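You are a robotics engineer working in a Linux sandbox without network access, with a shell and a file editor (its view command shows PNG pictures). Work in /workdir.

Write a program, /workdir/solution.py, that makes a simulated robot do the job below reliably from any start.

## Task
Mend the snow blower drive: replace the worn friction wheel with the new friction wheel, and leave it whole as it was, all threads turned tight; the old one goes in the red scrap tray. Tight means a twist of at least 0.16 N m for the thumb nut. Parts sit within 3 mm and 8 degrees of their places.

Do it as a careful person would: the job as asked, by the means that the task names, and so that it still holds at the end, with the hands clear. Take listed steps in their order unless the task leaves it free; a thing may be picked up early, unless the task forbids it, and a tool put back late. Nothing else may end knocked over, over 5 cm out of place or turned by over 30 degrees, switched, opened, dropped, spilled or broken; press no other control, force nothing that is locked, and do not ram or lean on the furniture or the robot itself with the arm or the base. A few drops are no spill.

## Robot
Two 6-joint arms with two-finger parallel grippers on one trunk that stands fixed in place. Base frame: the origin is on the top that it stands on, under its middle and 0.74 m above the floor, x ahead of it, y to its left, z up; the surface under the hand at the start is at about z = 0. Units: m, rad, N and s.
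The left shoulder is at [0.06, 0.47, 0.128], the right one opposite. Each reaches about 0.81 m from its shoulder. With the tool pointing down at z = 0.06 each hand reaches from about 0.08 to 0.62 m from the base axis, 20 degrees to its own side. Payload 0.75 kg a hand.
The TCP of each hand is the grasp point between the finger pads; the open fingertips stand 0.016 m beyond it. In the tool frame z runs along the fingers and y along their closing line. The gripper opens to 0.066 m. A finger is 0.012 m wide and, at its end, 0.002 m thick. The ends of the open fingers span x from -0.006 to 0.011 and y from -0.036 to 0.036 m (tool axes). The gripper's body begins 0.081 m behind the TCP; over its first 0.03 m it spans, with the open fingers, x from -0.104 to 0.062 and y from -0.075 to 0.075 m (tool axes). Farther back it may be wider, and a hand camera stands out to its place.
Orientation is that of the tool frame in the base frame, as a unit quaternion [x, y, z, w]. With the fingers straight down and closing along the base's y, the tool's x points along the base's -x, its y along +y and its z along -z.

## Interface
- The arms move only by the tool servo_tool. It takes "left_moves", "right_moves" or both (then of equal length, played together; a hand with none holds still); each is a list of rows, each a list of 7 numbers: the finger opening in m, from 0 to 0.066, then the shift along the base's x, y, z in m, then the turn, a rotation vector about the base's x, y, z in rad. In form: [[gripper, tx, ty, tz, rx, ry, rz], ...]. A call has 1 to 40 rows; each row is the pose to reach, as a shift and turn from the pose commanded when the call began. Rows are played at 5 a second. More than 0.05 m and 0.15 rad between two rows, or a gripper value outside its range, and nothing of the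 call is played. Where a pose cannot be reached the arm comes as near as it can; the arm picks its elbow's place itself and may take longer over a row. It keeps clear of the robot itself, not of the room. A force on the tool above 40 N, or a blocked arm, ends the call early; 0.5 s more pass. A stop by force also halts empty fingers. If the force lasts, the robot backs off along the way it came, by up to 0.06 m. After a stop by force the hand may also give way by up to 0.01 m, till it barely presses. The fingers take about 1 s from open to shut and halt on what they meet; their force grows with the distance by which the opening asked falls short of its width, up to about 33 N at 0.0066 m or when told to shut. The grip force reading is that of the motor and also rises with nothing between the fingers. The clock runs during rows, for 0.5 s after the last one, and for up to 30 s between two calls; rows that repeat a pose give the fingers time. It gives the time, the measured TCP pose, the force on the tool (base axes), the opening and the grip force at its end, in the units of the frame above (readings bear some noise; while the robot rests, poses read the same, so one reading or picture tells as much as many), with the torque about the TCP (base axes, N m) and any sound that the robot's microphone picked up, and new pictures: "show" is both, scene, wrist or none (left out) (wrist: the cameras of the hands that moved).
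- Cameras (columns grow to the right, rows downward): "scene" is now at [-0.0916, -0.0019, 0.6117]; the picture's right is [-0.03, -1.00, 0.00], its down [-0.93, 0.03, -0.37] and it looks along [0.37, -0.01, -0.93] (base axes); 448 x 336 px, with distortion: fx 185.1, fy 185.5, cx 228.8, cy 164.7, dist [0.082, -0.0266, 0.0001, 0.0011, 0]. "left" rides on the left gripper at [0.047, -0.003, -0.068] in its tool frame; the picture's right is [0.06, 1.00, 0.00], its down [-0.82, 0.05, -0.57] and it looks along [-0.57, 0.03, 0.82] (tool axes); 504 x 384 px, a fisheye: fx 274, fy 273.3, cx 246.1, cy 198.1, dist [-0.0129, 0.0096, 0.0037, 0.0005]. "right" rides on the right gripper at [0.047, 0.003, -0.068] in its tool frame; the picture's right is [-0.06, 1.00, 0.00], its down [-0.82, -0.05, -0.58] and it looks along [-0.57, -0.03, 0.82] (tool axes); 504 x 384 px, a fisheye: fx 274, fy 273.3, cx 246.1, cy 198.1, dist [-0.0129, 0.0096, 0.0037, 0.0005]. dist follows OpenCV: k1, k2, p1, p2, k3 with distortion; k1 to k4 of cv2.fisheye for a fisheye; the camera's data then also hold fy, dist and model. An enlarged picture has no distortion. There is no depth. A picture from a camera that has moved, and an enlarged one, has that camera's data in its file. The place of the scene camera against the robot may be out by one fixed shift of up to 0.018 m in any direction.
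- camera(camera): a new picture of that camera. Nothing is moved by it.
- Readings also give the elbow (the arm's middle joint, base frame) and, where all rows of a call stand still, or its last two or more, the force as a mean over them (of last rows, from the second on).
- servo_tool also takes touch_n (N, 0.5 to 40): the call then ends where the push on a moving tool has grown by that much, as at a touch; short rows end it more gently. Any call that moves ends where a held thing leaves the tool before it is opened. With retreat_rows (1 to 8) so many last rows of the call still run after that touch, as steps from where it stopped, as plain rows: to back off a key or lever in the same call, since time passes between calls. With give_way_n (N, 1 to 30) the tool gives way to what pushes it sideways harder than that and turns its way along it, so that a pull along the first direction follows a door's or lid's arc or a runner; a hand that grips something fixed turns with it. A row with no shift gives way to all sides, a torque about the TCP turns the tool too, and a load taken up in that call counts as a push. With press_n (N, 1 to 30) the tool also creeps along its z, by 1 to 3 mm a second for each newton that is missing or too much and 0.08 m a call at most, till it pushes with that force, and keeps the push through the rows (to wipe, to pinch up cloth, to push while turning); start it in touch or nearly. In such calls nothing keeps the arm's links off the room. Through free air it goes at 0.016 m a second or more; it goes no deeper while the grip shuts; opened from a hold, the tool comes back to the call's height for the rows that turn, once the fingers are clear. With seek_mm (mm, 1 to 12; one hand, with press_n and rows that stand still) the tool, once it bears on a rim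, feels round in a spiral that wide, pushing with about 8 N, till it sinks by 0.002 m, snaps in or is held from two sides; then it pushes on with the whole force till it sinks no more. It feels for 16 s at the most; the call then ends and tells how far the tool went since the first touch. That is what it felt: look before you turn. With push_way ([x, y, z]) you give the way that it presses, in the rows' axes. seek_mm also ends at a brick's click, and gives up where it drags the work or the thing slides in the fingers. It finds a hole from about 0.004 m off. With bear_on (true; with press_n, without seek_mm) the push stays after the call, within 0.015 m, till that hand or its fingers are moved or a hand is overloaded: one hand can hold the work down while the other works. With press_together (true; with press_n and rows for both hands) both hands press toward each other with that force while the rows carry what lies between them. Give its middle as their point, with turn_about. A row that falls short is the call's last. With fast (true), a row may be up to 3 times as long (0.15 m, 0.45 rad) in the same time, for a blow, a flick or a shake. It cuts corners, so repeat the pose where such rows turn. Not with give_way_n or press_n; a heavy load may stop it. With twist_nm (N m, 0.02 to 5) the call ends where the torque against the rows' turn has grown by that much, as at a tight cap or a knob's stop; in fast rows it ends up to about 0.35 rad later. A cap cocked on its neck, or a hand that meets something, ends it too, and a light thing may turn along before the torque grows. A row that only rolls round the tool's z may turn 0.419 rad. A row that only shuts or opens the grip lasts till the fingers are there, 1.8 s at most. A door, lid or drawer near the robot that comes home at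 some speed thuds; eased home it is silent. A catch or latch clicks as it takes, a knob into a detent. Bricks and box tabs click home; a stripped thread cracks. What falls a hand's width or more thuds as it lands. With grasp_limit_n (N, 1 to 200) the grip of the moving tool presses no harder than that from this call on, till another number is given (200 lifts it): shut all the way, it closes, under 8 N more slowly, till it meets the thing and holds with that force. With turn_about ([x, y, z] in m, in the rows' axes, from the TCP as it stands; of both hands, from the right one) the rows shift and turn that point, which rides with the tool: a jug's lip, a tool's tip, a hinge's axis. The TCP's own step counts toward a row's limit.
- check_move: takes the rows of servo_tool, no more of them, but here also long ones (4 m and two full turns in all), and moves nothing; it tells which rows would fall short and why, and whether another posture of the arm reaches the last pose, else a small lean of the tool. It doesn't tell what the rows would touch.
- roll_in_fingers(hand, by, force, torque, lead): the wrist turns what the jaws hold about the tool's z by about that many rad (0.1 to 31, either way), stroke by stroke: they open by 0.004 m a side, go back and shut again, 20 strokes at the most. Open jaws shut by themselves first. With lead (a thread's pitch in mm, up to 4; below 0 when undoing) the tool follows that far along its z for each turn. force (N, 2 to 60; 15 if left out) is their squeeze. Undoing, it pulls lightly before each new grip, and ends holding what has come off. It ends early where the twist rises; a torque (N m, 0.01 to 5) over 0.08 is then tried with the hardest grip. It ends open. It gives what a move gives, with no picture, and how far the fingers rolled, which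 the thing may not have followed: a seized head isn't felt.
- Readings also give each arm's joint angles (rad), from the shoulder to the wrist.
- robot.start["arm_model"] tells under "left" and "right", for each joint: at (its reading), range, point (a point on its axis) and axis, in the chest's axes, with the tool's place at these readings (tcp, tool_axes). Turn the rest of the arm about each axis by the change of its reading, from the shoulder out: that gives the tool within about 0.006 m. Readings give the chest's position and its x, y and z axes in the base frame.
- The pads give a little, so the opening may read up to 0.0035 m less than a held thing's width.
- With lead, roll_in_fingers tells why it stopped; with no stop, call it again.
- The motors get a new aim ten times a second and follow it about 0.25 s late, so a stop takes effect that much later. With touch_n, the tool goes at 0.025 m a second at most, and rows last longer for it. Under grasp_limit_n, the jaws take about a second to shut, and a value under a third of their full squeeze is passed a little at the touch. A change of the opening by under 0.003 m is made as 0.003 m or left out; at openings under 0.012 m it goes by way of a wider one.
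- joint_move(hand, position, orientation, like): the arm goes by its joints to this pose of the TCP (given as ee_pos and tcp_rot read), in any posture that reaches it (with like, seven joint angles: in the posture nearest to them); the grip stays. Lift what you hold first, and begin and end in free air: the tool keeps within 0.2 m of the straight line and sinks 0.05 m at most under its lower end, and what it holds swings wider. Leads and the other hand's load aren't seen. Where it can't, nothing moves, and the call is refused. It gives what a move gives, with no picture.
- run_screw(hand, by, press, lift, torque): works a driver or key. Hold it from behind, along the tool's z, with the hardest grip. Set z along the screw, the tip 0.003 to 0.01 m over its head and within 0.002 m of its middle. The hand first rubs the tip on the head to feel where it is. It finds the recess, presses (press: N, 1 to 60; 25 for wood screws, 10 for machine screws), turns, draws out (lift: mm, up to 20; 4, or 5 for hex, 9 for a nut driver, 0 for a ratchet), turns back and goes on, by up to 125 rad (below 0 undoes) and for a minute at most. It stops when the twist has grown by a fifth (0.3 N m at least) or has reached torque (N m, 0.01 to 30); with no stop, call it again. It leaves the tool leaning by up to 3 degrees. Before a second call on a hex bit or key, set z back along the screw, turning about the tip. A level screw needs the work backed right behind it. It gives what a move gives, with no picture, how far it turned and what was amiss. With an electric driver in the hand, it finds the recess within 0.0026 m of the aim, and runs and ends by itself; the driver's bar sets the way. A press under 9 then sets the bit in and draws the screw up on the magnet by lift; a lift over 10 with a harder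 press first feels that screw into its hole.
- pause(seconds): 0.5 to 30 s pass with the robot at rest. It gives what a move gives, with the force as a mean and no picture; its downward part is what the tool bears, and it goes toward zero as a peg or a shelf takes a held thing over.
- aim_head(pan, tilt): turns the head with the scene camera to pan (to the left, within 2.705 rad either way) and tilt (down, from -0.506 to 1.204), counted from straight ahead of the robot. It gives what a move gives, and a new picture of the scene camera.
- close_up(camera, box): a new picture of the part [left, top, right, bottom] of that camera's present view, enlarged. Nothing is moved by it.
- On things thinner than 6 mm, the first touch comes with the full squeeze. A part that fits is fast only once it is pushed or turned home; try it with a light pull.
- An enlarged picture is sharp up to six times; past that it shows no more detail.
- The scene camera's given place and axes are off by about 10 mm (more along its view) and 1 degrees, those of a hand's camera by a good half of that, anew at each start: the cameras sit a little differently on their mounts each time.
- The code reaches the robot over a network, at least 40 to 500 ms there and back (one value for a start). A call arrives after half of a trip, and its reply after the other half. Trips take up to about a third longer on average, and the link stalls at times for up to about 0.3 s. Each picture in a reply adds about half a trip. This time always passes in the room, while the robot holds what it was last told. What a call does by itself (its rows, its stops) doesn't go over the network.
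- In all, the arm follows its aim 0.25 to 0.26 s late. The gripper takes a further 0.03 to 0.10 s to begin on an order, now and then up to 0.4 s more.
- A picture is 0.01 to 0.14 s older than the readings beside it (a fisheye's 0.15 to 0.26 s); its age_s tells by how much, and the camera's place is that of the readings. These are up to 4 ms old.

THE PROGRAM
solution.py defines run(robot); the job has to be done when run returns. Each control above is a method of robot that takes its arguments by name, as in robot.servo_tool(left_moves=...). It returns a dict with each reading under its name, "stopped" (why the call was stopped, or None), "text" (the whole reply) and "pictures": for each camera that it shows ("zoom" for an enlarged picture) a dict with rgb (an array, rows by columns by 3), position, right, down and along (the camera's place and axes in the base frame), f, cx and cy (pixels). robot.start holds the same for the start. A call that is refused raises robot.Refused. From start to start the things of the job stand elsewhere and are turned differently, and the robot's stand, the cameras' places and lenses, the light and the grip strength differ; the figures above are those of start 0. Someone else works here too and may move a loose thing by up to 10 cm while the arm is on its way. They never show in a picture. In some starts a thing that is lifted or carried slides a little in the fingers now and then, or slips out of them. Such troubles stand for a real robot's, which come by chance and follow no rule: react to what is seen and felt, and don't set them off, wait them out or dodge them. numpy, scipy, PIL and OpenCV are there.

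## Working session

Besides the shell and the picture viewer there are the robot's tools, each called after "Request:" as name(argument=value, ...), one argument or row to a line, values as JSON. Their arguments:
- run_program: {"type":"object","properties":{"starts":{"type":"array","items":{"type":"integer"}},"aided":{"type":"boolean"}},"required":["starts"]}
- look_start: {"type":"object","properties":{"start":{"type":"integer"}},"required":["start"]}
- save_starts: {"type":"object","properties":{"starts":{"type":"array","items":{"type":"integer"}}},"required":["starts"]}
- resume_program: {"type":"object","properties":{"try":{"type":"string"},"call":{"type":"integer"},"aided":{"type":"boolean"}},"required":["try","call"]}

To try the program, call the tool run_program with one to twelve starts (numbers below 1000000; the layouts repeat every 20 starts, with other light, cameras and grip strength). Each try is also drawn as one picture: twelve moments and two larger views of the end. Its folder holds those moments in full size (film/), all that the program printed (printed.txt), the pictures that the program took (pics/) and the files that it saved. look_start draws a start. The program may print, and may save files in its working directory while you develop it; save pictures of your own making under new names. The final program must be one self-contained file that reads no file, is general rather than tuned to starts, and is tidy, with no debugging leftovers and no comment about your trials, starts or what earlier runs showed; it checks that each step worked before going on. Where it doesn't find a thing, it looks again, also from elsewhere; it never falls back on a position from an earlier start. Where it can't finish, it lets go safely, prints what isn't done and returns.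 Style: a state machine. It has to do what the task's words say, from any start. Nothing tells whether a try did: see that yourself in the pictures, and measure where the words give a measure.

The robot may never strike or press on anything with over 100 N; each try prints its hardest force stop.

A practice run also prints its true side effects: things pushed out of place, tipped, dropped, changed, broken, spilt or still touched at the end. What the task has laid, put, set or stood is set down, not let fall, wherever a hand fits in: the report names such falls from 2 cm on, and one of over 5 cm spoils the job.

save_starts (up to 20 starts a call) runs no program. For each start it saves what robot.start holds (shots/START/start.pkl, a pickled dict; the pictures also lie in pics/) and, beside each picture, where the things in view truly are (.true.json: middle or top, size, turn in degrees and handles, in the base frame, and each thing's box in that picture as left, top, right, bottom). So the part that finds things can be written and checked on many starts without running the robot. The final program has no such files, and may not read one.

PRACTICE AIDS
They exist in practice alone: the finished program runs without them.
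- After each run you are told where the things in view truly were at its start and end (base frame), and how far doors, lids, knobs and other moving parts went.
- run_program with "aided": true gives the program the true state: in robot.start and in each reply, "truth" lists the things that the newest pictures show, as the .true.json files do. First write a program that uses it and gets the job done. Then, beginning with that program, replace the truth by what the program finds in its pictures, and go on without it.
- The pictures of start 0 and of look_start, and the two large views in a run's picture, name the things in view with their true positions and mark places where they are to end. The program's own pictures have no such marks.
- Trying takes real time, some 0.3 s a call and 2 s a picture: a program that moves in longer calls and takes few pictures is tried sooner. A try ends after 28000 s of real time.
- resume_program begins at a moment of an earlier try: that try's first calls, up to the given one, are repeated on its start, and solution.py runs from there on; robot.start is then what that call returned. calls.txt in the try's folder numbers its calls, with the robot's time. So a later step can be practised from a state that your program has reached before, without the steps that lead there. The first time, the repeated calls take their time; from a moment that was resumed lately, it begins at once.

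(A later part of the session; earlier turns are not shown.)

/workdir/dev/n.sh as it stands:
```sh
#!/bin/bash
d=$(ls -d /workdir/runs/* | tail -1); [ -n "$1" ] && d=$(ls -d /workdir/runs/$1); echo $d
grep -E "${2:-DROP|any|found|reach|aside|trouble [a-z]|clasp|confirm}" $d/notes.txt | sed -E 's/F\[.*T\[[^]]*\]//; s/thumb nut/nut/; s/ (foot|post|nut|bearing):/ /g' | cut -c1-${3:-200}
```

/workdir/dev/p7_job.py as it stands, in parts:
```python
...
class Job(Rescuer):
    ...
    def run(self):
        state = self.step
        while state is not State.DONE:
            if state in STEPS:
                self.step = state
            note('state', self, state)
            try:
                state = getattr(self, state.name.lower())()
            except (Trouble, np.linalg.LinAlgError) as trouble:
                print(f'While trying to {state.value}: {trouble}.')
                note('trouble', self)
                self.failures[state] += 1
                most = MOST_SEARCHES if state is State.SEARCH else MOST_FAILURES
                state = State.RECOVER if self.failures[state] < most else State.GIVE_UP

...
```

Request:
run_program(
  starts=[56,47,49,18,11,54],
  aided=true,
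)

```text
start 56: the program ran to its end; ended at 1642 s after 876 calls; force stops 0; side effects: none; picture: runs/048_start56/film.png
truly, at the start (base frame, m): new friction wheel middle [0.101, -0.247, 0.012], turned -57.0 degrees; clamp plate middle [0.19, -0.05, 0.061], turned -90.0 degrees; thumb nut middle [0.24, -0.05, 0.073], turned -90.0 degrees; thumb nut middle [0.165, -0.007, 0.073], turned -90.0 degrees; thumb nut middle [0.165, -0.093, 0.073], turned -90.0 degrees; ball bearing middle [0.19, -0.05, 0.111], turned -90.0 degrees; worn friction wheel middle [0.19, -0.05, 0.062], turned -90.0 degrees; scrap top [0.18, 0.22, 0.004], turned -90.0 degrees; red scrap tray middle [0.18, 0.22, 0.013], turned -90.0 degrees; leaflet middle [0.428, 0.287, 0.133], turned -83.0 degrees
truly, at the end (base frame, m): new friction wheel middle [0.19, -0.05, 0.062], turned -91.0 degrees; clamp plate middle [0.19, -0.049, 0.061], turned 150.0 degrees; thumb nut middle [0.24, -0.05, 0.073], turned 105.0 degrees; thumb nut middle [0.165, -0.007, 0.073], turned -38.0 degrees; thumb nut middle [0.165, -0.093, 0.073], turned -121.0 degrees; ball bearing middle [0.19, -0.05, 0.111], turned -90.0 degrees; worn friction wheel middle [0.178, 0.222, 0.016], turned -141.0 degrees; scrap top [0.18, 0.22, 0.004], turned -90.0 degrees; leaflet middle [0.428, 0.287, 0.133], turned -83.0 degrees; red scrap tray middle [0.18, 0.22, 0.013], turned -90.0 degrees
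The new friction wheel is on, the drive is whole and tight, and the worn wheel is in the scrap tray.
0:SURVEY 29:PULL_BEARIN 62:UNDO_NUTS 148:UNDO_NUTS 244:UNDO_NUTS 324:UNDO_NUTS 324:LIFT_PLATE 360:SCRAP_WHEEL 406:FIT_WHEEL 459:FIT_PLATE 500:SCREW_NUTS 531:SCREW_NUTS 595:SCREW_NUTS 628:SCREW_NUTS 705:SCREW_NUTS 745:SCREW_NUTS 811:SCREW_NUTS 811:FIT_BEARING 846:PUSH_BEARIN 866:INSPECT wall 550

start 47: the program ran to its end; ended at 1456 s after 852 calls; force stops 0; side effects: none; picture: runs/048_start47/film.png
truly, at the start (base frame, m): new friction wheel middle [0.236, -0.288, 0.012], turned 33.0 degrees; clamp plate middle [0.29, 0.0, 0.061], turned -90.0 degrees; thumb nut middle [0.34, 0.0, 0.073], turned -90.0 degrees; thumb nut middle [0.265, 0.043, 0.073], turned -90.0 degrees; thumb nut middle [0.265, -0.043, 0.073], turned -90.0 degrees; ball bearing middle [0.29, 0.0, 0.111], turned -90.0 degrees; worn friction wheel middle [0.29, 0.0, 0.062], turned -90.0 degrees; scrap top [0.28, 0.27, 0.004], turned -90.0 degrees; leaflet middle [0.507, 0.214, 0.133], turned -86.0 degrees; red scrap tray middle [0.28, 0.27, 0.013], turned -90.0 degrees
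truly, at the end (base frame, m): new friction wheel middle [0.291, -0.001, 0.062], turned 30.0 degrees; clamp plate middle [0.29, -0.001, 0.061], turned -90.0 degrees; thumb nut middle [0.34, 0.0, 0.073], turned -88.0 degrees; thumb nut middle [0.265, 0.043, 0.073], turned -99.0 degrees; thumb nut middle [0.265, -0.043, 0.073], turned -99.0 degrees; ball bearing middle [0.29, 0.0, 0.111], turned -85.0 degrees; worn friction wheel middle [0.279, 0.264, 0.016], turned -121.0 degrees; scrap top [0.28, 0.27, 0.004], turned -90.0 degrees; red scrap tray middle [0.28, 0.27, 0.013], turned -90.0 degrees; leaflet middle [0.507, 0.214, 0.133], turned -86.0 degrees
The new friction wheel is on, the drive is whole and tight, and the worn wheel is in the scrap tray.
0:SURVEY 30:PULL_BEARIN 61:UNDO_NUTS 146:UNDO_NUTS 226:UNDO_NUTS 308:UNDO_NUTS 308:LIFT_PLATE 347:SCRAP_WHEEL 389:FIT_WHEEL 437:FIT_PLATE 475:SCREW_NUTS 515:SCREW_NUTS 586:SCREW_NUTS 627:SCREW_NUTS 691:SCREW_NUTS 725:SCREW_NUTS 787:SCREW_NUTS 787:FIT_BEARING 821:PUSH_BEARIN 846:INSPECT wall 499

start 49: the program ran to its end; ended at 1519 s after 857 calls; force stops 0; side effects: none; picture: runs/048_start49/film.png
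truly, at the start (base frame, m): new friction wheel middle [0.207, -0.291, 0.012], turned -125.0 degrees; clamp plate middle [0.29, 0.05, 0.061], turned -90.0 degrees; thumb nut middle [0.34, 0.05, 0.073], turned -90.0 degrees; thumb nut middle [0.265, 0.093, 0.073], turned -90.0 degrees; thumb nut middle [0.265, 0.007, 0.073], turned -90.0 degrees; ball bearing middle [0.29, 0.05, 0.111], turned -90.0 degrees; worn friction wheel middle [0.29, 0.05, 0.062], turned -90.0 degrees; scrap top [0.28, 0.32, 0.004], turned -90.0 degrees; red scrap tray middle [0.28, 0.32, 0.013], turned -90.0 degrees; leaflet middle [0.54, 0.29, 0.133], turned -89.0 degrees
truly, at the end (base frame, m): new friction wheel middle [0.29, 0.05, 0.062], turned 30.0 degrees; clamp plate middle [0.29, 0.049, 0.061], turned 150.0 degrees; thumb nut middle [0.34, 0.05, 0.073], turned 16.0 degrees; thumb nut middle [0.265, 0.093, 0.073], turned -136.0 degrees; thumb nut middle [0.265, 0.007, 0.073], turned -103.0 degrees; ball bearing middle [0.29, 0.05, 0.111], turned -90.0 degrees; worn friction wheel middle [0.278, 0.317, 0.016], turned -101.0 degrees; scrap top [0.28, 0.32, 0.004], turned -90.0 degrees; red scrap tray middle [0.28, 0.32, 0.013], turned -90.0 degrees; leaflet middle [0.54, 0.29, 0.133], turned -89.0 degrees
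The new friction wheel is on, the drive is whole and tight, and the worn wheel is in the scrap tray.
0:SURVEY 28:PULL_BEARIN 63:UNDO_NUTS 151:UNDO_NUTS 231:UNDO_NUTS 315:UNDO_NUTS 315:LIFT_PLATE 355:SCRAP_WHEEL 396:FIT_WHEEL 446:FIT_PLATE 489:SCREW_NUTS 528:SCREW_NUTS 599:SCREW_NUTS 635:SCREW_NUTS 694:SCREW_NUTS 733:SCREW_NUTS 794:SCREW_NUTS 794:FIT_BEARING 835:PUSH_BEARIN 851:INSPECT wall 515

start 18: the program ran to its end; ended at 1625 s after 897 calls; force stops 0; side effects: none; picture: runs/048_start18/film.png
truly, at the start (base frame, m): new friction wheel middle [0.092, -0.259, 0.012], turned 146.0 degrees; clamp plate middle [0.24, 0.0, 0.061], turned -90.0 degrees; thumb nut middle [0.29, 0.0, 0.073], turned -90.0 degrees; thumb nut middle [0.215, 0.043, 0.073], turned -90.0 degrees; thumb nut middle [0.215, -0.043, 0.073], turned -90.0 degrees; ball bearing middle [0.24, 0.0, 0.111], turned -90.0 degrees; worn friction wheel middle [0.24, 0.0, 0.062], turned -90.0 degrees; scrap top [0.23, 0.27, 0.004], turned -90.0 degrees; leaflet middle [0.481, 0.314, 0.133], turned -88.0 degrees; red scrap tray middle [0.23, 0.27, 0.013], turned -90.0 degrees
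truly, at the end (base frame, m): new friction wheel middle [0.24, 0.0, 0.062], turned 150.0 degrees; clamp plate middle [0.24, 0.0, 0.061], turned -90.0 degrees; thumb nut middle [0.29, 0.0, 0.073], turned 132.0 degrees; thumb nut middle [0.215, 0.043, 0.073], turned 51.0 degrees; thumb nut middle [0.215, -0.043, 0.073], turned -110.0 degrees; ball bearing middle [0.24, 0.0, 0.111], turned -92.0 degrees; worn friction wheel middle [0.227, 0.27, 0.016], turned -111.0 degrees; scrap top [0.23, 0.27, 0.004], turned -90.0 degrees; leaflet middle [0.481, 0.314, 0.133], turned -88.0 degrees; red scrap tray middle [0.23, 0.27, 0.013], turned -90.0 degrees
The new friction wheel is on, the drive is whole and tight, and the worn wheel is in the scrap tray.
0:SURVEY 31:PULL_BEARIN 64:UNDO_NUTS 153:UNDO_NUTS 249:UNDO_NUTS 328:UNDO_NUTS 328:LIFT_PLATE 362:SCRAP_WHEEL 403:FIT_WHEEL 495:FIT_PLATE 532:SCREW_NUTS 567:SCREW_NUTS 630:SCREW_NUTS 659:SCREW_NUTS 736:SCREW_NUTS 772:SCREW_NUTS 832:SCREW_NUTS 832:FIT_BEARING 866:PUSH_BEARIN 891:INSPECT wall 563

start 11: the program ran to its end; ended at 1518 s after 886 calls; force stops 0; side effects: none; picture: runs/048_start11/film.png
truly, at the start (base frame, m): new friction wheel middle [0.218, -0.355, 0.012], turned -75.0 degrees; clamp plate middle [0.24, 0.0, 0.061], turned -90.0 degrees; thumb nut middle [0.29, 0.0, 0.073], turned -90.0 degrees; thumb nut middle [0.215, 0.043, 0.073], turned -90.0 degrees; thumb nut middle [0.215, -0.043, 0.073], turned -90.0 degrees; ball bearing middle [0.24, 0.0, 0.111], turned -90.0 degrees; worn friction wheel middle [0.24, 0.0, 0.062], turned -90.0 degrees; scrap top [0.23, 0.27, 0.004], turned -90.0 degrees; red scrap tray middle [0.23, 0.27, 0.013], turned -90.0 degrees;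 leaflet middle [0.503, 0.316, 0.133], turned -89.0 degrees
truly, at the end (base frame, m): new friction wheel middle [0.24, 0.001, 0.062], turned -90.0 degrees; clamp plate middle [0.24, 0.0, 0.061], turned -90.0 degrees; thumb nut middle [0.29, 0.0, 0.073], turned 169.0 degrees; thumb nut middle [0.215, 0.043, 0.073], turned -6.0 degrees; thumb nut middle [0.215, -0.043, 0.073], turned -115.0 degrees; ball bearing middle [0.24, 0.0, 0.111], turned -91.0 degrees; worn friction wheel middle [0.227, 0.27, 0.016], turned -91.0 degrees; scrap top [0.23, 0.27, 0.004], turned -90.0 degrees; leaflet middle [0.503, 0.316, 0.133], turned -89.0 degrees; red scrap tray middle [0.23, 0.27, 0.013], turned -90.0 degrees
The new friction wheel is on, the drive is whole and tight, and the worn wheel is in the scrap tray.
0:SURVEY 30:PULL_BEARIN 64:UNDO_NUTS 155:UNDO_NUTS 249:UNDO_NUTS 330:UNDO_NUTS 330:LIFT_PLATE 369:SCRAP_WHEEL 410:FIT_WHEEL 464:FIT_PLATE 508:SCREW_NUTS 538:SCREW_NUTS 605:SCREW_NUTS 646:SCREW_NUTS 727:SCREW_NUTS 760:SCREW_NUTS 828:SCREW_NUTS 828:FIT_BEARING 861:PUSH_BEARIN 877:INSPECT wall 538

start 54: the program ran to its end; ended at 1586 s after 865 calls; force stops 0; side effects: none; picture: runs/048_start54/film.png
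truly, at the start (base frame, m): new friction wheel middle [0.279, -0.272, 0.012], turned -32.0 degrees; clamp plate middle [0.29, -0.05, 0.061], turned -90.0 degrees; thumb nut middle [0.34, -0.05, 0.073], turned -90.0 degrees; thumb nut middle [0.265, -0.007, 0.073], turned -90.0 degrees; thumb nut middle [0.265, -0.093, 0.073], turned -90.0 degrees; ball bearing middle [0.29, -0.05, 0.111], turned -90.0 degrees; worn friction wheel middle [0.29, -0.05, 0.062], turned -90.0 degrees; scrap top [0.28, 0.22, 0.004], turned -90.0 degrees; leaflet middle [0.524, 0.121, 0.133], turned -93.0 degrees; red scrap tray middle [0.28, 0.22, 0.013], turned -90.0 degrees
truly, at the end (base frame, m): new friction wheel middle [0.29, -0.051, 0.062], turned 30.0 degrees; clamp plate middle [0.29, -0.051, 0.061], turned -89.0 degrees; thumb nut middle [0.34, -0.05, 0.073], turned -95.0 degrees; thumb nut middle [0.265, -0.007, 0.073], turned -159.0 degrees; thumb nut middle [0.265, -0.093, 0.073], turned -126.0 degrees; ball bearing middle [0.29, -0.05, 0.111], turned -89.0 degrees; worn friction wheel middle [0.279, 0.222, 0.016], turned 40.0 degrees; scrap top [0.28, 0.22, 0.004], turned -90.0 degrees; red scrap tray middle [0.28, 0.22, 0.013], turned -90.0 degrees
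The new friction wheel is on, the drive is whole and tight, and the worn wheel is in the scrap tray.
0:SURVEY 29:PULL_BEARIN 67:UNDO_NUTS 158:UNDO_NUTS 241:UNDO_NUTS 320:UNDO_NUTS 320:LIFT_PLATE 356:SCRAP_WHEEL 407:FIT_WHEEL 466:FIT_PLATE 507:SCREW_NUTS 538:SCREW_NUTS 602:SCREW_NUTS 650:SCREW_NUTS 711:SCREW_NUTS 742:SCREW_NUTS 803:SCREW_NUTS 803:FIT_BEARING 837:PUSH_BEARIN 855:INSPECT wall 539
```

```bash
cd /workdir/runs && for d in 024* 027* 038* 039* 040* 048*; do echo "$d: $(grep -h 'While' $d/printed.txt | sed 's/While trying to //' | cut -c1-90 | tr '\n' '|')"; done | grep -v ': $'; ls -d 024* 027* 038* 039* 040* 048* | cut -c1-3 | uniq -c
```

```text
024_start13: take the thumb nuts off: there is no room for the thumb nut.|recover: there is no room for the thumb nut.|recover: there is no room for the thumb nut.|
024_start15: take the thumb nuts off: there is no room for the thumb nut.|recover: there is no room for the thumb nut.|recover: there is no room for the thumb nut.|
024_start16: screw the thumb nuts on tight: the thumb nut slipped out of the fingers.|
024_start7: lift the clamp plate off: the clamp plate slipped out of the fingers.|
027_start18: pull the bearing off: the bearing does not lie in the fingers as it should.|recover: the bearing slipped out of the fingers.|put the new wheel on: the new wheel slipped out of the fingers.|screw the thumb nuts on tight: the thumb nut slipped out of the fingers.|
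038_start25: put the clamp plate on: the clamp plate slipped out of the fingers.|
039_start44: put the bearing on: the bearing has moved.|
039_start47: put the new wheel on: the new wheel has moved.|screw the thumb nuts on tight: the fingers missed the thumb nut.|
039_start49: put the worn wheel in the scrap tray: something lies in the tray.|
039_start54: put the clamp plate on: the clamp plate slipped out of the fingers.|put the clamp plate on: the clamp plate has moved.|screw the thumb nuts on tight: the thumb nut slipped out of the fingers.|
039_start56: put the bearing on: the right hand was stopped on its way: stopped in row 4 (right hand): |put the bearing on: the right hand was stopped on its way: stopped in row 2 (right hand): |put the bearing on: the right hand was stopped on its way: stopped in row 2 (right hand): |put the bearing on: the right hand was stopped on its way: stopped in row 3 (right hand): |put the bearing on: the right hand was stopped on its way: stopped in row 3 (right hand): |put the bearing on: the right hand was stopped on its way: stopped in row 3 (right hand): |
040_start49: screw the thumb nuts on tight: the thumb nut has moved.|
     12 024
      5 027
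      6 038
     12 039
      5 040
      6 048
```

Request:
run_program(
  starts=[60,61,62,63,64,65,66,68,70,72,73,75],
  aided=true,
)

```text
start 60: the program ran to its end; ended at 1575 s after 846 calls; force stops 0; side effects: none; picture: runs/049_start60/film.png
truly, at the start (base frame, m): new friction wheel middle [0.067, -0.276, 0.012], turned 172.0 degrees; clamp plate middle [0.29, -0.1, 0.061], turned -90.0 degrees; thumb nut middle [0.34, -0.1, 0.073], turned -90.0 degrees; thumb nut middle [0.265, -0.057, 0.073], turned -90.0 degrees; thumb nut middle [0.265, -0.143, 0.073], turned -90.0 degrees; ball bearing middle [0.29, -0.1, 0.111], turned -90.0 degrees; worn friction wheel middle [0.29, -0.1, 0.062], turned -90.0 degrees; scrap top [0.28, 0.17, 0.004], turned -90.0 degrees; red scrap tray middle [0.28, 0.17, 0.013], turned -90.0 degrees; leaflet middle [0.534, 0.114, 0.133], turned -82.0 degrees
truly, at the end (base frame, m): new friction wheel middle [0.289, -0.1, 0.062], turned -89.0 degrees; clamp plate middle [0.289, -0.1, 0.061], turned -90.0 degrees; thumb nut middle [0.34, -0.1, 0.073], turned -138.0 degrees; thumb nut middle [0.265, -0.057, 0.073], turned -173.0 degrees; thumb nut middle [0.265, -0.143, 0.073], turned -130.0 degrees; ball bearing middle [0.29, -0.1, 0.111], turned -88.0 degrees; worn friction wheel middle [0.282, 0.17, 0.016], turned -69.0 degrees; scrap top [0.28, 0.17, 0.004], turned -90.0 degrees; red scrap tray middle [0.28, 0.17, 0.013], turned -90.0 degrees
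The new friction wheel is on, the drive is whole and tight, and the worn wheel is in the scrap tray.
0:SURVEY 27:PULL_BEARIN 60:UNDO_NUTS 149:UNDO_NUTS 228:UNDO_NUTS 309:UNDO_NUTS 309:LIFT_PLATE 342:SCRAP_WHEEL 391:FIT_WHEEL 452:FIT_PLATE 489:SCREW_NUTS 525:SCREW_NUTS 592:SCREW_NUTS 627:SCREW_NUTS 686:SCREW_NUTS 720:SCREW_NUTS 782:SCREW_NUTS 782:FIT_BEARING 816:PUSH_BEARIN 836:INSPECT wall 552

start 61: the program ran to its end; ended at 1521 s after 875 calls; force stops 0; side effects: none; picture: runs/049_start61/film.png
truly, at the start (base frame, m): new friction wheel middle [0.189, -0.258, 0.012], turned 61.0 degrees; clamp plate middle [0.29, 0.0, 0.061], turned -90.0 degrees; thumb nut middle [0.34, 0.0, 0.073], turned -90.0 degrees; thumb nut middle [0.265, 0.043, 0.073], turned -90.0 degrees; thumb nut middle [0.265, -0.043, 0.073], turned -90.0 degrees; ball bearing middle [0.29, 0.0, 0.111], turned -90.0 degrees; worn friction wheel middle [0.29, 0.0, 0.062], turned -90.0 degrees; scrap top [0.28, 0.27, 0.004], turned -90.0 degrees; red scrap tray middle [0.28, 0.27, 0.013], turned -90.0 degrees; leaflet middle [0.517, 0.139, 0.133], turned -87.0 degrees
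truly, at the end (base frame, m): new friction wheel middle [0.289, 0.0, 0.062], turned 30.0 degrees; clamp plate middle [0.29, 0.0, 0.061], turned -90.0 degrees; thumb nut middle [0.34, 0.0, 0.073], turned -27.0 degrees; thumb nut middle [0.265, 0.043, 0.073], turned -112.0 degrees; thumb nut middle [0.265, -0.043, 0.073], turned -110.0 degrees; ball bearing middle [0.29, 0.0, 0.111], turned -90.0 degrees; worn friction wheel middle [0.279, 0.27, 0.016], turned -70.0 degrees; scrap top [0.28, 0.27, 0.004], turned -90.0 degrees; red scrap tray middle [0.28, 0.27, 0.013], turned -90.0 degrees; leaflet middle [0.517, 0.139, 0.133], turned -87.0 degrees
The new friction wheel is on, the drive is whole and tight, and the worn wheel is in the scrap tray.
0:SURVEY 30:PULL_BEARIN 64:UNDO_NUTS 158:UNDO_NUTS 242:UNDO_NUTS 321:UNDO_NUTS 321:LIFT_PLATE 359:SCRAP_WHEEL 401:FIT_WHEEL 454:FIT_PLATE 495:SCREW_NUTS 530:SCREW_NUTS 604:SCREW_NUTS 646:SCREW_NUTS 706:SCREW_NUTS 749:SCREW_NUTS 810:SCREW_NUTS 810:FIT_BEARING 847:PUSH_BEARIN 869:INSPECT wall 526

start 62: the program ran to its end; ended at 418 s after 276 calls; force stops 0; side effects: none; picture: runs/049_start62/film.png
truly, at the start (base frame, m): new friction wheel middle [0.423, -0.23, 0.012], turned -14.0 degrees; clamp plate middle [0.29, -0.05, 0.061], turned -90.0 degrees; thumb nut middle [0.34, -0.05, 0.073], turned -90.0 degrees; thumb nut middle [0.265, -0.007, 0.073], turned -90.0 degrees; thumb nut middle [0.265, -0.093, 0.073], turned -90.0 degrees; ball bearing middle [0.29, -0.05, 0.111], turned -90.0 degrees; worn friction wheel middle [0.29, -0.05, 0.062], turned -90.0 degrees; scrap top [0.28, 0.22, 0.004], turned -90.0 degrees; leaflet middle [0.522, 0.105, 0.133], turned -82.0 degrees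; red scrap tray middle [0.28, 0.22, 0.013], turned -90.0 degrees
truly, at the end (base frame, m): new friction wheel middle [0.423, -0.23, 0.012], turned -14.0 degrees; clamp plate middle [0.29, -0.05, 0.061], turned -90.0 degrees; thumb nut middle [0.34, -0.05, 0.073], turned -90.0 degrees; thumb nut middle [0.265, -0.007, 0.073], turned -90.0 degrees; thumb nut middle [0.265, -0.093, 0.073], turned -90.0 degrees; ball bearing middle [0.223, -0.21, 0.006], turned 120.0 degrees; worn friction wheel middle [0.29, -0.05, 0.062], turned -90.0 degrees; scrap top [0.28, 0.22, 0.004], turned -90.0 degrees; red scrap tray middle [0.28, 0.22, 0.013], turned -90.0 degrees
While trying to pull the bearing off: the bearing slipped out of the fingers.
    48 servo<move<go<set_down<park<take_off
Not done: pull the bearing off; take the thumb nuts off; lift the clamp plate off; put the worn wheel in the scrap tray; put the new wheel on; put the clamp plate on; screw the thumb nuts on tight; put the bearing on; push the bearing home; check the whole.
0:SURVEY 28:PULL_BEARIN 48:RECOVER 49:SEARCH 52:RECOVER 53:RETRIEVE 74:RECOVER 76:SEARCH 78:RECOVER 79:RETRIEVE 102:RECOVER 104:SEARCH 106:RECOVER 107:RETRIEVE 129:RECOVER 131:SEARCH 133:RECOVER 134:RETRIEVE 157:RECOVER 159:SEARCH 161:RECOVER 162:RETRIEVE 184:RECOVER 186:SEARCH 188:RECOVER 189:RETRIEVE 212:RECOVER 214:SEARCH 216:RECOVER 217:RETRIEVE 240:RECOVER 242:SEARCH 244:RECOVER 245:RETRIEVE 266:RECOVER 268:SEARCH 270:RECOVER 271:RETRIEVE 271:GIVE_UP wall 168

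start 63: the program ran to its end; ended at 1470 s after 846 calls; force stops 0; side effects: none; picture: runs/049_start63/film.png
truly, at the start (base frame, m): new friction wheel middle [0.183, -0.149, 0.012], turned -76.0 degrees; clamp plate middle [0.34, -0.1, 0.061], turned -90.0 degrees; thumb nut middle [0.39, -0.1, 0.073], turned -90.0 degrees; thumb nut middle [0.315, -0.057, 0.073], turned -90.0 degrees; thumb nut middle [0.315, -0.143, 0.073], turned -90.0 degrees; ball bearing middle [0.34, -0.1, 0.111], turned -90.0 degrees; worn friction wheel middle [0.34, -0.1, 0.062], turned -90.0 degrees; scrap top [0.33, 0.17, 0.004], turned -90.0 degrees; red scrap tray middle [0.33, 0.17, 0.013], turned -90.0 degrees; leaflet middle [0.554, 0.122, 0.133], turned -94.0 degrees
truly, at the end (base frame, m): new friction wheel middle [0.34, -0.101, 0.062], turned 30.0 degrees; clamp plate middle [0.34, -0.1, 0.061], turned -90.0 degrees; thumb nut middle [0.39, -0.1, 0.073], turned -159.0 degrees; thumb nut middle [0.315, -0.057, 0.073], turned -155.0 degrees; thumb nut middle [0.315, -0.143, 0.073], turned -126.0 degrees; ball bearing middle [0.34, -0.1, 0.111], turned 37.0 degrees; worn friction wheel middle [0.324, 0.164, 0.016], turned -85.0 degrees; scrap top [0.33, 0.17, 0.004], turned -90.0 degrees; red scrap tray middle [0.33, 0.17, 0.013], turned -90.0 degrees
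While trying to pull the bearing off: the bearing slipped out of the fingers.
    45 servo<move<go<travel<set_down<park<take_off
The new friction wheel is on, the drive is whole and tight, and the worn wheel is in the scrap tray.
0:SURVEY 28:PULL_BEARIN 45:RECOVER 46:SEARCH 52:RECOVER 53:PULL_BEARIN 53:UNDO_NUTS 151:UNDO_NUTS 229:UNDO_NUTS 307:UNDO_NUTS 307:LIFT_PLATE 344:SCRAP_WHEEL 390:FIT_WHEEL 439:FIT_PLATE 478:SCREW_NUTS 511:SCREW_NUTS 585:SCREW_NUTS 624:SCREW_NUTS 685:SCREW_NUTS 722:SCREW_NUTS 783:SCREW_NUTS 783:FIT_BEARING 819:PUSH_BEARIN 837:INSPECT wall 523

start 64: the program ran to its end; ended at 1671 s after 889 calls; force stops 0; side effects: none; picture: runs/049_start64/film.png
truly, at the start (base frame, m): new friction wheel middle [0.192, -0.284, 0.012], turned -155.0 degrees; clamp plate middle [0.24, 0.0, 0.061], turned -90.0 degrees; thumb nut middle [0.29, 0.0, 0.073], turned -90.0 degrees; thumb nut middle [0.215, 0.043, 0.073], turned -90.0 degrees; thumb nut middle [0.215, -0.043, 0.073], turned -90.0 degrees; ball bearing middle [0.24, 0.0, 0.111], turned -90.0 degrees; worn friction wheel middle [0.24, 0.0, 0.062], turned -90.0 degrees; scrap top [0.23, 0.27, 0.004], turned -90.0 degrees; leaflet middle [0.463, 0.149, 0.133], turned -88.0 degrees; red scrap tray middle [0.23, 0.27, 0.013], turned -90.0 degrees
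truly, at the end (base frame, m): new friction wheel middle [0.24, -0.001, 0.062], turned -90.0 degrees; clamp plate middle [0.239, 0.0, 0.061], turned -90.0 degrees; thumb nut middle [0.29, 0.0, 0.073], turned -124.0 degrees; thumb nut middle [0.215, 0.043, 0.073], turned -127.0 degrees; thumb nut middle [0.215, -0.043, 0.073], turned -103.0 degrees; ball bearing middle [0.24, 0.0, 0.111], turned -89.0 degrees; worn friction wheel middle [0.23, 0.271, 0.016], turned -110.0 degrees; scrap top [0.23, 0.27, 0.004], turned -90.0 degrees; red scrap tray middle [0.23, 0.27, 0.013], turned -90.0 degrees; leaflet middle [0.463, 0.149, 0.133], turned -88.0 degrees
The new friction wheel is on, the drive is whole and tight, and the worn wheel is in the scrap tray.
0:SURVEY 30:PULL_BEARIN 61:UNDO_NUTS 152:UNDO_NUTS 239:UNDO_NUTS 318:UNDO_NUTS 318:LIFT_PLATE 356:SCRAP_WHEEL 394:FIT_WHEEL 444:FIT_PLATE 488:SCREW_NUTS 532:SCREW_NUTS 595:SCREW_NUTS 634:SCREW_NUTS 700:SCREW_NUTS 766:SCREW_NUTS 826:SCREW_NUTS 826:FIT_BEARING 860:PUSH_BEARIN 883:INSPECT wall 566

start 65: the program ran to its end; ended at 1601 s after 888 calls; force stops 0; side effects: none; picture: runs/049_start65/film.png
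truly, at the start (base frame, m): new friction wheel middle [0.147, -0.174, 0.012], turned -158.0 degrees; clamp plate middle [0.29, 0.05, 0.061], turned -90.0 degrees; thumb nut middle [0.34, 0.05, 0.073], turned -90.0 degrees; thumb nut middle [0.265, 0.093, 0.073], turned -90.0 degrees; thumb nut middle [0.265, 0.007, 0.073], turned -90.0 degrees; ball bearing middle [0.29, 0.05, 0.111], turned -90.0 degrees; worn friction wheel middle [0.29, 0.05, 0.062], turned -90.0 degrees; scrap top [0.28, 0.32, 0.004], turned -90.0 degrees; red scrap tray middle [0.28, 0.32, 0.013], turned -90.0 degrees; leaflet middle [0.552, 0.27, 0.133], turned -89.0 degrees
truly, at the end (base frame, m): new friction wheel middle [0.291, 0.05, 0.062], turned 150.0 degrees; clamp plate middle [0.291, 0.05, 0.061], turned -90.0 degrees; thumb nut middle [0.34, 0.05, 0.073], turned 50.0 degrees; thumb nut middle [0.265, 0.093, 0.073], turned -132.0 degrees; thumb nut middle [0.265, 0.007, 0.073], turned -118.0 degrees; ball bearing middle [0.29, 0.05, 0.111], turned -88.0 degrees; worn friction wheel middle [0.281, 0.321, 0.016], turned -30.0 degrees; scrap top [0.28, 0.32, 0.004], turned -90.0 degrees; red scrap tray middle [0.28, 0.32, 0.013], turned -90.0 degrees; leaflet middle [0.552, 0.27, 0.133], turned -89.0 degrees
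While trying to put the new wheel on: the new wheel slipped out of the fingers.
    418 servo<move<rise<lift_clear<fetch<take<mount_disc
The new friction wheel is on, the drive is whole and tight, and the worn wheel is in the scrap tray.
0:SURVEY 28:PULL_BEARIN 62:UNDO_NUTS 155:UNDO_NUTS 233:UNDO_NUTS 318:UNDO_NUTS 318:LIFT_PLATE 358:SCRAP_WHEEL 397:FIT_WHEEL 418:RECOVER 421:SEARCH 424:RECOVER 425:FIT_WHEEL 472:FIT_PLATE 516:SCREW_NUTS 555:SCREW_NUTS 626:SCREW_NUTS 660:SCREW_NUTS 723:SCREW_NUTS 764:SCREW_NUTS 828:SCREW_NUTS 828:FIT_BEARING 864:PUSH_BEARIN 881:INSPECT wall 561

start 66: the program ran to its end; ended at 1694 s after 885 calls; force stops 0; side effects: none; picture: runs/049_start66/film.png
truly, at the start (base frame, m): new friction wheel middle [0.193, -0.207, 0.012], turned -52.0 degrees; clamp plate middle [0.24, 0.0, 0.061], turned -90.0 degrees; thumb nut middle [0.29, 0.0, 0.073], turned -90.0 degrees; thumb nut middle [0.215, 0.043, 0.073], turned -90.0 degrees; thumb nut middle [0.215, -0.043, 0.073], turned -90.0 degrees; ball bearing middle [0.24, 0.0, 0.111], turned -90.0 degrees; worn friction wheel middle [0.24, 0.0, 0.062], turned -90.0 degrees; scrap top [0.23, 0.27, 0.004], turned -90.0 degrees; leaflet middle [0.483, 0.251, 0.133], turned -86.0 degrees; red scrap tray middle [0.23, 0.27, 0.013], turned -90.0 degrees
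truly, at the end (base frame, m): new friction wheel middle [0.239, 0.0, 0.062], turned -90.0 degrees; clamp plate middle [0.24, 0.0, 0.061], turned -89.0 degrees; thumb nut middle [0.29, 0.0, 0.073], turned -148.0 degrees; thumb nut middle [0.215, 0.043, 0.073], turned -33.0 degrees; thumb nut middle [0.215, -0.043, 0.073], turned -103.0 degrees; ball bearing middle [0.24, 0.0, 0.111], turned -92.0 degrees; worn friction wheel middle [0.23, 0.273, 0.016], turned -98.0 degrees; scrap top [0.23, 0.27, 0.004], turned -90.0 degrees; red scrap tray middle [0.23, 0.27, 0.013], turned -90.0 degrees; leaflet middle [0.483, 0.251, 0.133], turned -86.0 degrees
The new friction wheel is on, the drive is whole and tight, and the worn wheel is in the scrap tray.
0:SURVEY 30:PULL_BEARIN 64:UNDO_NUTS 151:UNDO_NUTS 251:UNDO_NUTS 330:UNDO_NUTS 330:LIFT_PLATE 370:SCRAP_WHEEL 412:FIT_WHEEL 464:FIT_PLATE 505:SCREW_NUTS 539:SCREW_NUTS 602:SCREW_NUTS 638:SCREW_NUTS 720:SCREW_NUTS 761:SCREW_NUTS 822:SCREW_NUTS 822:FIT_BEARING 857:PUSH_BEARIN 879:INSPECT wall 569

start 68: the program ran to its end; ended at 1816 s after 880 calls; force stops 0; side effects: none; picture: runs/049_start68/film.png
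truly, at the start (base frame, m): new friction wheel middle [0.335, -0.183, 0.012], turned -32.0 degrees; clamp plate middle [0.19, -0.05, 0.061], turned -90.0 degrees; thumb nut middle [0.24, -0.05, 0.073], turned -90.0 degrees; thumb nut middle [0.165, -0.007, 0.073], turned -90.0 degrees; thumb nut middle [0.165, -0.093, 0.073], turned -90.0 degrees; ball bearing middle [0.19, -0.05, 0.111], turned -90.0 degrees; worn friction wheel middle [0.19, -0.05, 0.062], turned -90.0 degrees; scrap top [0.18, 0.22, 0.004], turned -90.0 degrees; leaflet middle [0.425, 0.247, 0.133], turned -81.0 degrees; red scrap tray middle [0.18, 0.22, 0.013], turned -90.0 degrees
truly, at the end (base frame, m): new friction wheel middle [0.19, -0.05, 0.062], turned 31.0 degrees; clamp plate middle [0.191, -0.05, 0.061], turned -90.0 degrees; thumb nut middle [0.24, -0.05, 0.073], turned 121.0 degrees; thumb nut middle [0.165, -0.007, 0.073], turned -74.0 degrees; thumb nut middle [0.165, -0.093, 0.073], turned -98.0 degrees; ball bearing middle [0.19, -0.05, 0.111], turned -87.0 degrees; worn friction wheel middle [0.179, 0.221, 0.016], turned -180.0 degrees; scrap top [0.18, 0.22, 0.004], turned -90.0 degrees; leaflet middle [0.425, 0.247, 0.133], turned -81.0 degrees; red scrap tray middle [0.18, 0.22, 0.013], turned -90.0 degrees
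The new friction wheel is on, the drive is whole and tight, and the worn wheel is in the scrap tray.
0:SURVEY 29:PULL_BEARIN 61:UNDO_NUTS 147:UNDO_NUTS 234:UNDO_NUTS 310:UNDO_NUTS 310:LIFT_PLATE 344:SCRAP_WHEEL 388:FIT_WHEEL 470:FIT_PLATE 510:SCREW_NUTS 548:SCREW_NUTS 615:SCREW_NUTS 652:SCREW_NUTS 724:SCREW_NUTS 757:SCREW_NUTS 818:SCREW_NUTS 818:FIT_BEARING 851:PUSH_BEARIN 870:INSPECT wall 592

start 70: the program ran to its end; ended at 1598 s after 935 calls; force stops 0; side effects: none; picture: runs/049_start70/film.png
truly, at the start (base frame, m): new friction wheel middle [0.088, -0.245, 0.012], turned 174.0 degrees; clamp plate middle [0.24, 0.0, 0.061], turned -90.0 degrees; thumb nut middle [0.29, 0.0, 0.073], turned -90.0 degrees; thumb nut middle [0.215, 0.043, 0.073], turned -90.0 degrees; thumb nut middle [0.215, -0.043, 0.073], turned -90.0 degrees; ball bearing middle [0.24, 0.0, 0.111], turned -90.0 degrees; worn friction wheel middle [0.24, 0.0, 0.062], turned -90.0 degrees; scrap top [0.23, 0.27, 0.004], turned -90.0 degrees; leaflet middle [0.478, 0.259, 0.133], turned -87.0 degrees; red scrap tray middle [0.23, 0.27, 0.013], turned -90.0 degrees
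truly, at the end (base frame, m): new friction wheel middle [0.24, 0.0, 0.062], turned -91.0 degrees; clamp plate middle [0.24, 0.001, 0.061], turned -90.0 degrees; thumb nut middle [0.29, 0.0, 0.073], turned 175.0 degrees; thumb nut middle [0.215, 0.043, 0.073], turned -105.0 degrees; thumb nut middle [0.215, -0.043, 0.073], turned -30.0 degrees; ball bearing middle [0.24, 0.0, 0.111], turned -90.0 degrees; worn friction wheel middle [0.232, 0.271, 0.016], turned -106.0 degrees; scrap top [0.23, 0.27, 0.004], turned -90.0 degrees; leaflet middle [0.478, 0.259, 0.133], turned -87.0 degrees; red scrap tray middle [0.23, 0.27, 0.013], turned -90.0 degrees
While trying to screw the thumb nuts on tight: the thumb nut slipped out of the fingers.
    701 servo<move<rise<travel<bring_over<place_nut
The new friction wheel is on, the drive is whole and tight, and the worn wheel is in the scrap tray.
0:SURVEY 31:PULL_BEARIN 66:UNDO_NUTS 154:UNDO_NUTS 236:UNDO_NUTS 316:UNDO_NUTS 316:LIFT_PLATE 351:SCRAP_WHEEL 389:FIT_WHEEL 446:FIT_PLATE 483:SCREW_NUTS 513:SCREW_NUTS 580:SCREW_NUTS 618:SCREW_NUTS 677:SCREW_NUTS 701:RECOVER 704:SEARCH 706:RECOVER 707:RETRIEVE 738:RECOVER 740:SEARCH 743:RECOVER 744:RETRIEVE 770:RECOVER 772:SEARCH 775:RECOVER 776:SCREW_NUTS 809:SCREW_NUTS 873:SCREW_NUTS 873:FIT_BEARING 906:PUSH_BEARIN 928:INSPECT wall 567

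start 72: the program ran to its end; ended at 1469 s after 865 calls; force stops 0; side effects: none; picture: runs/049_start72/film.png
truly, at the start (base frame, m): new friction wheel middle [0.222, -0.208, 0.012], turned 115.0 degrees; clamp plate middle [0.34, -0.05, 0.061], turned -90.0 degrees; thumb nut middle [0.39, -0.05, 0.073], turned -90.0 degrees; thumb nut middle [0.315, -0.007, 0.073], turned -90.0 degrees; thumb nut middle [0.315, -0.093, 0.073], turned -90.0 degrees; ball bearing middle [0.34, -0.05, 0.111], turned -90.0 degrees; worn friction wheel middle [0.34, -0.05, 0.062], turned -90.0 degrees; scrap top [0.33, 0.22, 0.004], turned -90.0 degrees; red scrap tray middle [0.33, 0.22, 0.013], turned -90.0 degrees; leaflet middle [0.585, 0.123, 0.133], turned -97.0 degrees
truly, at the end (base frame, m): new friction wheel middle [0.34, -0.05, 0.062], turned 151.0 degrees; clamp plate middle [0.34, -0.051, 0.061], turned -90.0 degrees; thumb nut middle [0.39, -0.05, 0.073], turned -171.0 degrees; thumb nut middle [0.315, -0.007, 0.073], turned -154.0 degrees; thumb nut middle [0.315, -0.093, 0.073], turned -108.0 degrees; ball bearing middle [0.34, -0.05, 0.111], turned -89.0 degrees; worn friction wheel middle [0.33, 0.22, 0.016], turned -51.0 degrees; scrap top [0.33, 0.22, 0.004], turned -90.0 degrees; red scrap tray middle [0.33, 0.22, 0.013], turned -90.0 degrees
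The new friction wheel is on, the drive is whole and tight, and the worn wheel is in the scrap tray.
0:SURVEY 29:PULL_BEARIN 63:UNDO_NUTS 163:UNDO_NUTS 245:UNDO_NUTS 321:UNDO_NUTS 321:LIFT_PLATE 359:SCRAP_WHEEL 408:FIT_WHEEL 462:FIT_PLATE 503:SCREW_NUTS 543:SCREW_NUTS 620:SCREW_NUTS 652:SCREW_NUTS 713:SCREW_NUTS 747:SCREW_NUTS 808:SCREW_NUTS 808:FIT_BEARING 841:PUSH_BEARIN 856:INSPECT wall 529

start 73: the program ran to its end; ended at 1709 s after 874 calls; force stops 0; side effects: none; picture: runs/049_start73/film.png
truly, at the start (base frame, m): new friction wheel middle [0.235, -0.223, 0.012], turned -36.0 degrees; clamp plate middle [0.29, 0.05, 0.061], turned -90.0 degrees; thumb nut middle [0.34, 0.05, 0.073], turned -90.0 degrees; thumb nut middle [0.265, 0.093, 0.073], turned -90.0 degrees; thumb nut middle [0.265, 0.007, 0.073], turned -90.0 degrees; ball bearing middle [0.29, 0.05, 0.111], turned -90.0 degrees; worn friction wheel middle [0.29, 0.05, 0.062], turned -90.0 degrees; scrap top [0.28, 0.32, 0.004], turned -90.0 degrees; red scrap tray middle [0.28, 0.32, 0.013], turned -90.0 degrees; leaflet middle [0.532, 0.342, 0.133], turned -80.0 degrees
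truly, at the end (base frame, m): new friction wheel middle [0.29, 0.049, 0.062], turned 150.0 degrees; clamp plate middle [0.289, 0.05, 0.061], turned -90.0 degrees; thumb nut middle [0.34, 0.05, 0.073], turned 1.0 degrees; thumb nut middle [0.265, 0.093, 0.073], turned -132.0 degrees; thumb nut middle [0.265, 0.007, 0.073], turned -116.0 degrees; ball bearing middle [0.29, 0.05, 0.111], turned -91.0 degrees; worn friction wheel middle [0.278, 0.319, 0.016], turned -111.0 degrees; scrap top [0.28, 0.32, 0.004], turned -90.0 degrees; red scrap tray middle [0.28, 0.32, 0.013], turned -90.0 degrees; leaflet middle [0.532, 0.342, 0.133], turned -80.0 degrees
The new friction wheel is on, the drive is whole and tight, and the worn wheel is in the scrap tray.
0:SURVEY 28:PULL_BEARIN 64:UNDO_NUTS 148:UNDO_NUTS 226:UNDO_NUTS 309:UNDO_NUTS 309:LIFT_PLATE 346:SCRAP_WHEEL 389:FIT_WHEEL 452:FIT_PLATE 498:SCREW_NUTS 536:SCREW_NUTS 608:SCREW_NUTS 646:SCREW_NUTS 709:SCREW_NUTS 751:SCREW_NUTS 812:SCREW_NUTS 812:FIT_BEARING 852:PUSH_BEARIN 868:INSPECT wall 568

start 75: the program ran to its end; ended at 1566 s after 879 calls; force stops 0; side effects: none; picture: runs/049_start75/film.png
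truly, at the start (base frame, m): new friction wheel middle [0.137, -0.295, 0.012], turned -136.0 degrees; clamp plate middle [0.29, 0.05, 0.061], turned -90.0 degrees; thumb nut middle [0.34, 0.05, 0.073], turned -90.0 degrees; thumb nut middle [0.265, 0.093, 0.073], turned -90.0 degrees; thumb nut middle [0.265, 0.007, 0.073], turned -90.0 degrees; ball bearing middle [0.29, 0.05, 0.111], turned -90.0 degrees; worn friction wheel middle [0.29, 0.05, 0.062], turned -90.0 degrees; scrap top [0.28, 0.32, 0.004], turned -90.0 degrees; red scrap tray middle [0.28, 0.32, 0.013], turned -90.0 degrees; leaflet middle [0.511, 0.388, 0.133], turned -93.0 degrees
truly, at the end (base frame, m): new friction wheel middle [0.29, 0.05, 0.062], turned 151.0 degrees; clamp plate middle [0.29, 0.05, 0.061], turned -89.0 degrees; thumb nut middle [0.34, 0.05, 0.073], turned 15.0 degrees; thumb nut middle [0.265, 0.093, 0.073], turned -136.0 degrees; thumb nut middle [0.265, 0.007, 0.073], turned -93.0 degrees; ball bearing middle [0.29, 0.05, 0.111], turned -92.0 degrees; worn friction wheel middle [0.282, 0.321, 0.016], turned -49.0 degrees; scrap top [0.28, 0.32, 0.004], turned -90.0 degrees; leaflet middle [0.511, 0.388, 0.133], turned -93.0 degrees; red scrap tray middle [0.28, 0.32, 0.013], turned -90.0 degrees
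While trying to put the worn wheel in the scrap tray: the worn wheel slipped out of the fingers.
    362 servo<move<rise<lift_off<take<scrap
The new friction wheel is on, the drive is whole and tight, and the worn wheel is in the scrap tray.
0:SURVEY 29:PULL_BEARIN 64:UNDO_NUTS 148:UNDO_NUTS 226:UNDO_NUTS 307:UNDO_NUTS 307:LIFT_PLATE 342:SCRAP_WHEEL 362:RECOVER 365:SEARCH 367:RECOVER 368:SCRAP_WHEEL 409:FIT_WHEEL 464:FIT_PLATE 503:SCREW_NUTS 540:SCREW_NUTS 608:SCREW_NUTS 648:SCREW_NUTS 709:SCREW_NUTS 746:SCREW_NUTS 807:SCREW_NUTS 807:FIT_BEARING 854:PUSH_BEARIN 872:INSPECT wall 545
```

```bash
cd /workdir/dev && ./n.sh 049_start62 "any|found|reach|aside|trouble [a-z]|clasp|release" 210 | head -50; cat sv.py
```

```text
/workdir/runs/049_start62
40 clasp bearing [292.6,-52.3,121.1]  w38.8   [([0.29, -0.05, 0.111], -90.0, 0)]
48 trouble the bearing slipped out of the fingers
52 any r 1.00 1.00 x[0.4,-2.8,-9.4,-3.4,0.4,-0.0] n50 mid[229.6,-210.0,6.1] tilt26 dir-152 [([0.224, -0.207, 0.006], -121.0, 0)]
52 found bearing astray [229.6,-210.0,6.1] tilt 26 raised 0.0 [([0.224, -0.207, 0.006], -121.0, 0)]
53 reach bearing right hd 30 lean 15 cost 1.8
56 any r 1.00 1.00 x[1.4,0.3,-2.9,1.5,-19.8,0.0] n50 mid[228.6,-208.1,2.8] tilt6 dir-142 [([0.224, -0.207, 0.006], -121.0, 0)]
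58 any r 1.00 1.00 x[2.0,0.3,2.6,1.1,-5.3,0.0] n50 mid[226.6,-209.3,5.2] tilt1 dir-91 [([0.224, -0.207, 0.006], -121.0, 0)]
65 clasp bearing [226.4,-208.3,15.9]  w39.0   [([0.223, -0.206, 0.006], -121.0, 0)]
66 aside bearing [225.0,-210.0,7.0] hd 60 lean 14 cost 0.0
73 release bearing [223.8,-215.7,15.6]  w56.8   [([0.222, -0.213, 0.006], -91.0, 0)]
78 any r 1.00 1.00 x[0.6,-2.6,-10.1,-4.3,0.4,-0.0] n50 mid[227.4,-216.2,5.4] tilt26 dir-150 [([0.222, -0.213, 0.006], -91.0, 0)]
78 found bearing astray [227.4,-216.2,5.4] tilt 26 raised 0.0 [([0.222, -0.213, 0.006], -91.0, 0)]
79 reach bearing right hd 30 lean 15 cost 1.6
82 any r 1.00 0.98 x[1.2,0.6,-3.8,2.6,-15.6,-0.0] n50 mid[227.0,-214.4,1.4] tilt10 dir-151 [([0.222, -0.213, 0.006], -91.0, 0)]
84 any r 1.00 1.00 x[2.1,0.1,4.2,0.5,-9.1,0.0] n50 mid[224.5,-215.5,5.2] tilt1 dir-107 [([0.222, -0.213, 0.006], -91.0, 0)]
93 clasp bearing [222.7,-216.0,15.9]  w39.0   [([0.222, -0.213, 0.006], -91.0, 0)]
94 aside bearing [225.0,-210.0,7.0] hd 60 lean 14 cost 0.0
101 release bearing [224.5,-214.2,15.8]  w56.8   [([0.224, -0.21, 0.006], -62.0, 0)]
106 any r 1.00 1.00 x[0.6,-2.7,-9.8,-4.7,0.6,-0.0] n50 mid[228.9,-213.1,5.7] tilt26 dir-149 [([0.224, -0.21, 0.006], -62.0, 0)]
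106 found bearing astray [228.9,-213.1,5.7] tilt 26 raised 0.0 [([0.224, -0.21, 0.006], -62.0, 0)]
107 reach bearing right hd 30 lean 15 cost 1.7
110 any r 0.76 0.79 x[1.0,0.4,-4.7,1.3,-10.9,-0.0] n50 mid[228.9,-210.7,1.0] tilt15 dir-147 [([0.224, -0.21, 0.006], -62.0, 0)]
112 any r 1.00 1.00 x[2.1,0.8,4.8,2.3,-14.4,-0.0] n50 mid[226.3,-212.8,5.0] tilt1 dir-90 [([0.224, -0.21, 0.006], -62.0, 0)]
120 clasp bearing [225.0,-214.5,16.0]  w38.8   [([0.223, -0.212, 0.006], -62.0, 0)]
121 aside bearing [225.0,-210.0,7.0] hd 60 lean 15 cost 0.1
128 release bearing [224.4,-216.0,15.5]  w56.8   [([0.224, -0.211, 0.006], -32.0, 0)]
133 any r 1.00 1.00 x[0.5,-2.9,-10.1,-4.4,0.5,-0.0] n50 mid[228.8,-214.0,5.5] tilt26 dir-150 [([0.224, -0.211, 0.006], -32.0, 0)]
133 found bearing astray [228.8,-214.0,5.5] tilt 26 raised 0.0 [([0.224, -0.211, 0.006], -32.0, 0)]
134 reach bearing right hd 30 lean 15 cost 1.7
137 any r 0.90 0.87 x[1.3,0.7,-3.7,2.8,-13.2,-0.0] n50 mid[228.4,-212.2,1.5] tilt12 dir-153 [([0.224, -0.211, 0.006], -32.0, 0)]
139 any r 1.00 1.00 x[1.8,0.3,3.7,0.9,-11.6,0.0] n50 mid[226.2,-213.5,4.7] tilt1 dir-126 [([0.224, -0.211, 0.006], -32.0, 0)]
148 clasp bearing [225.2,-216.2,16.0]  w39.0   [([0.225, -0.213, 0.006], -31.0, 0)]
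149 aside bearing [225.0,-210.0,7.0] hd 60 lean 14 cost 0.0
156 release bearing [225.1,-214.4,16.1]  w56.8   [([0.225, -0.21, 0.006], -1.0, 0)]
161 any r 1.00 1.00 x[0.6,-2.9,-10.2,-4.4,0.8,-0.0] n50 mid[229.8,-212.8,5.3] tilt26 dir-150 [([0.225, -0.21, 0.006], -1.0, 0)]
161 found bearing astray [229.8,-212.8,5.3] tilt 26 raised 0.0 [([0.225, -0.21, 0.006], -1.0, 0)]
162 reach bearing right hd 30 lean 15 cost 1.7
165 any r 1.00 1.00 x[1.6,0.4,-2.8,2.6,-19.1,0.0] n50 mid[228.7,-211.0,2.0] tilt7 dir-146 [([0.225, -0.21, 0.006], -1.0, 0)]
167 any r 1.00 1.00 x[1.7,0.6,3.5,0.8,-6.4,0.0] n50 mid[226.9,-212.4,5.2] tilt1 dir-98 [([0.225, -0.21, 0.006], -1.0, 0)]
175 clasp bearing [225.2,-213.3,15.8]  w39.0   [([0.224, -0.21, 0.006], -2.0, 0)]
176 aside bearing [225.0,-210.0,7.0] hd 60 lean 14 cost 0.0
183 release bearing [225.5,-213.3,15.9]  w56.8   [([0.225, -0.209, 0.006], 28.0, 0)]
188 any r 1.00 1.00 x[0.5,-2.8,-10.0,-3.9,0.7,-0.0] n50 mid[230.3,-212.3,5.5] tilt26 dir-151 [([0.225, -0.209, 0.006], 28.0, 0)]
188 found bearing astray [230.3,-212.3,5.5] tilt 26 raised 0.0 [([0.225, -0.209, 0.006], 28.0, 0)]
189 reach bearing right hd 30 lean 15 cost 1.7
192 any r 1.00 1.00 x[1.7,0.4,-2.3,2.1,-18.6,-0.0] n50 mid[228.9,-210.8,2.6] tilt7 dir-148 [([0.225, -0.209, 0.006], 28.0, 0)]
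194 any r 1.00 1.00 x[1.8,0.1,2.7,0.6,-6.8,0.0] n50 mid[227.0,-211.7,5.0] tilt1 dir-94 [([0.225, -0.209, 0.006], 28.0, 0)]
203 clasp bearing [226.0,-213.1,15.7]  w38.8   [([0.225, -0.21, 0.006], 28.0, 0)]
204 aside bearing [225.0,-210.0,7.0] hd 60 lean 15 cost 0.1
# sv.py cols scale run:start:n[,n...] ...   overlays of the fits
from lib import *
import os
if os.path.exists('/workdir/pics/m.png'): os.remove('/workdir/pics/m.png')
ims=[]
for a in sys.argv[3:]:
    run,st,ns=a.split(':'); V=views(int(run),st)
    for n in ns.split(','):
        raw=n.endswith('r'); n=n.rstrip('r')
        sel=[V[int(n)]] if n.startswith('-') else [r for r in V if r['n']==int(n)]
        for r in sel[-1:] if raw else sel:
            im=dots(r['v'],r['edges'],r['hit'],r['pose']) if 'pose' in r and not raw else r['v'].rgb[...,::-1].copy()
            ims.append(label(im,f"{st} {r['n']} {r['kind']}"))
save(ims,int(sys.argv[1]),float(sys.argv[2]))
```

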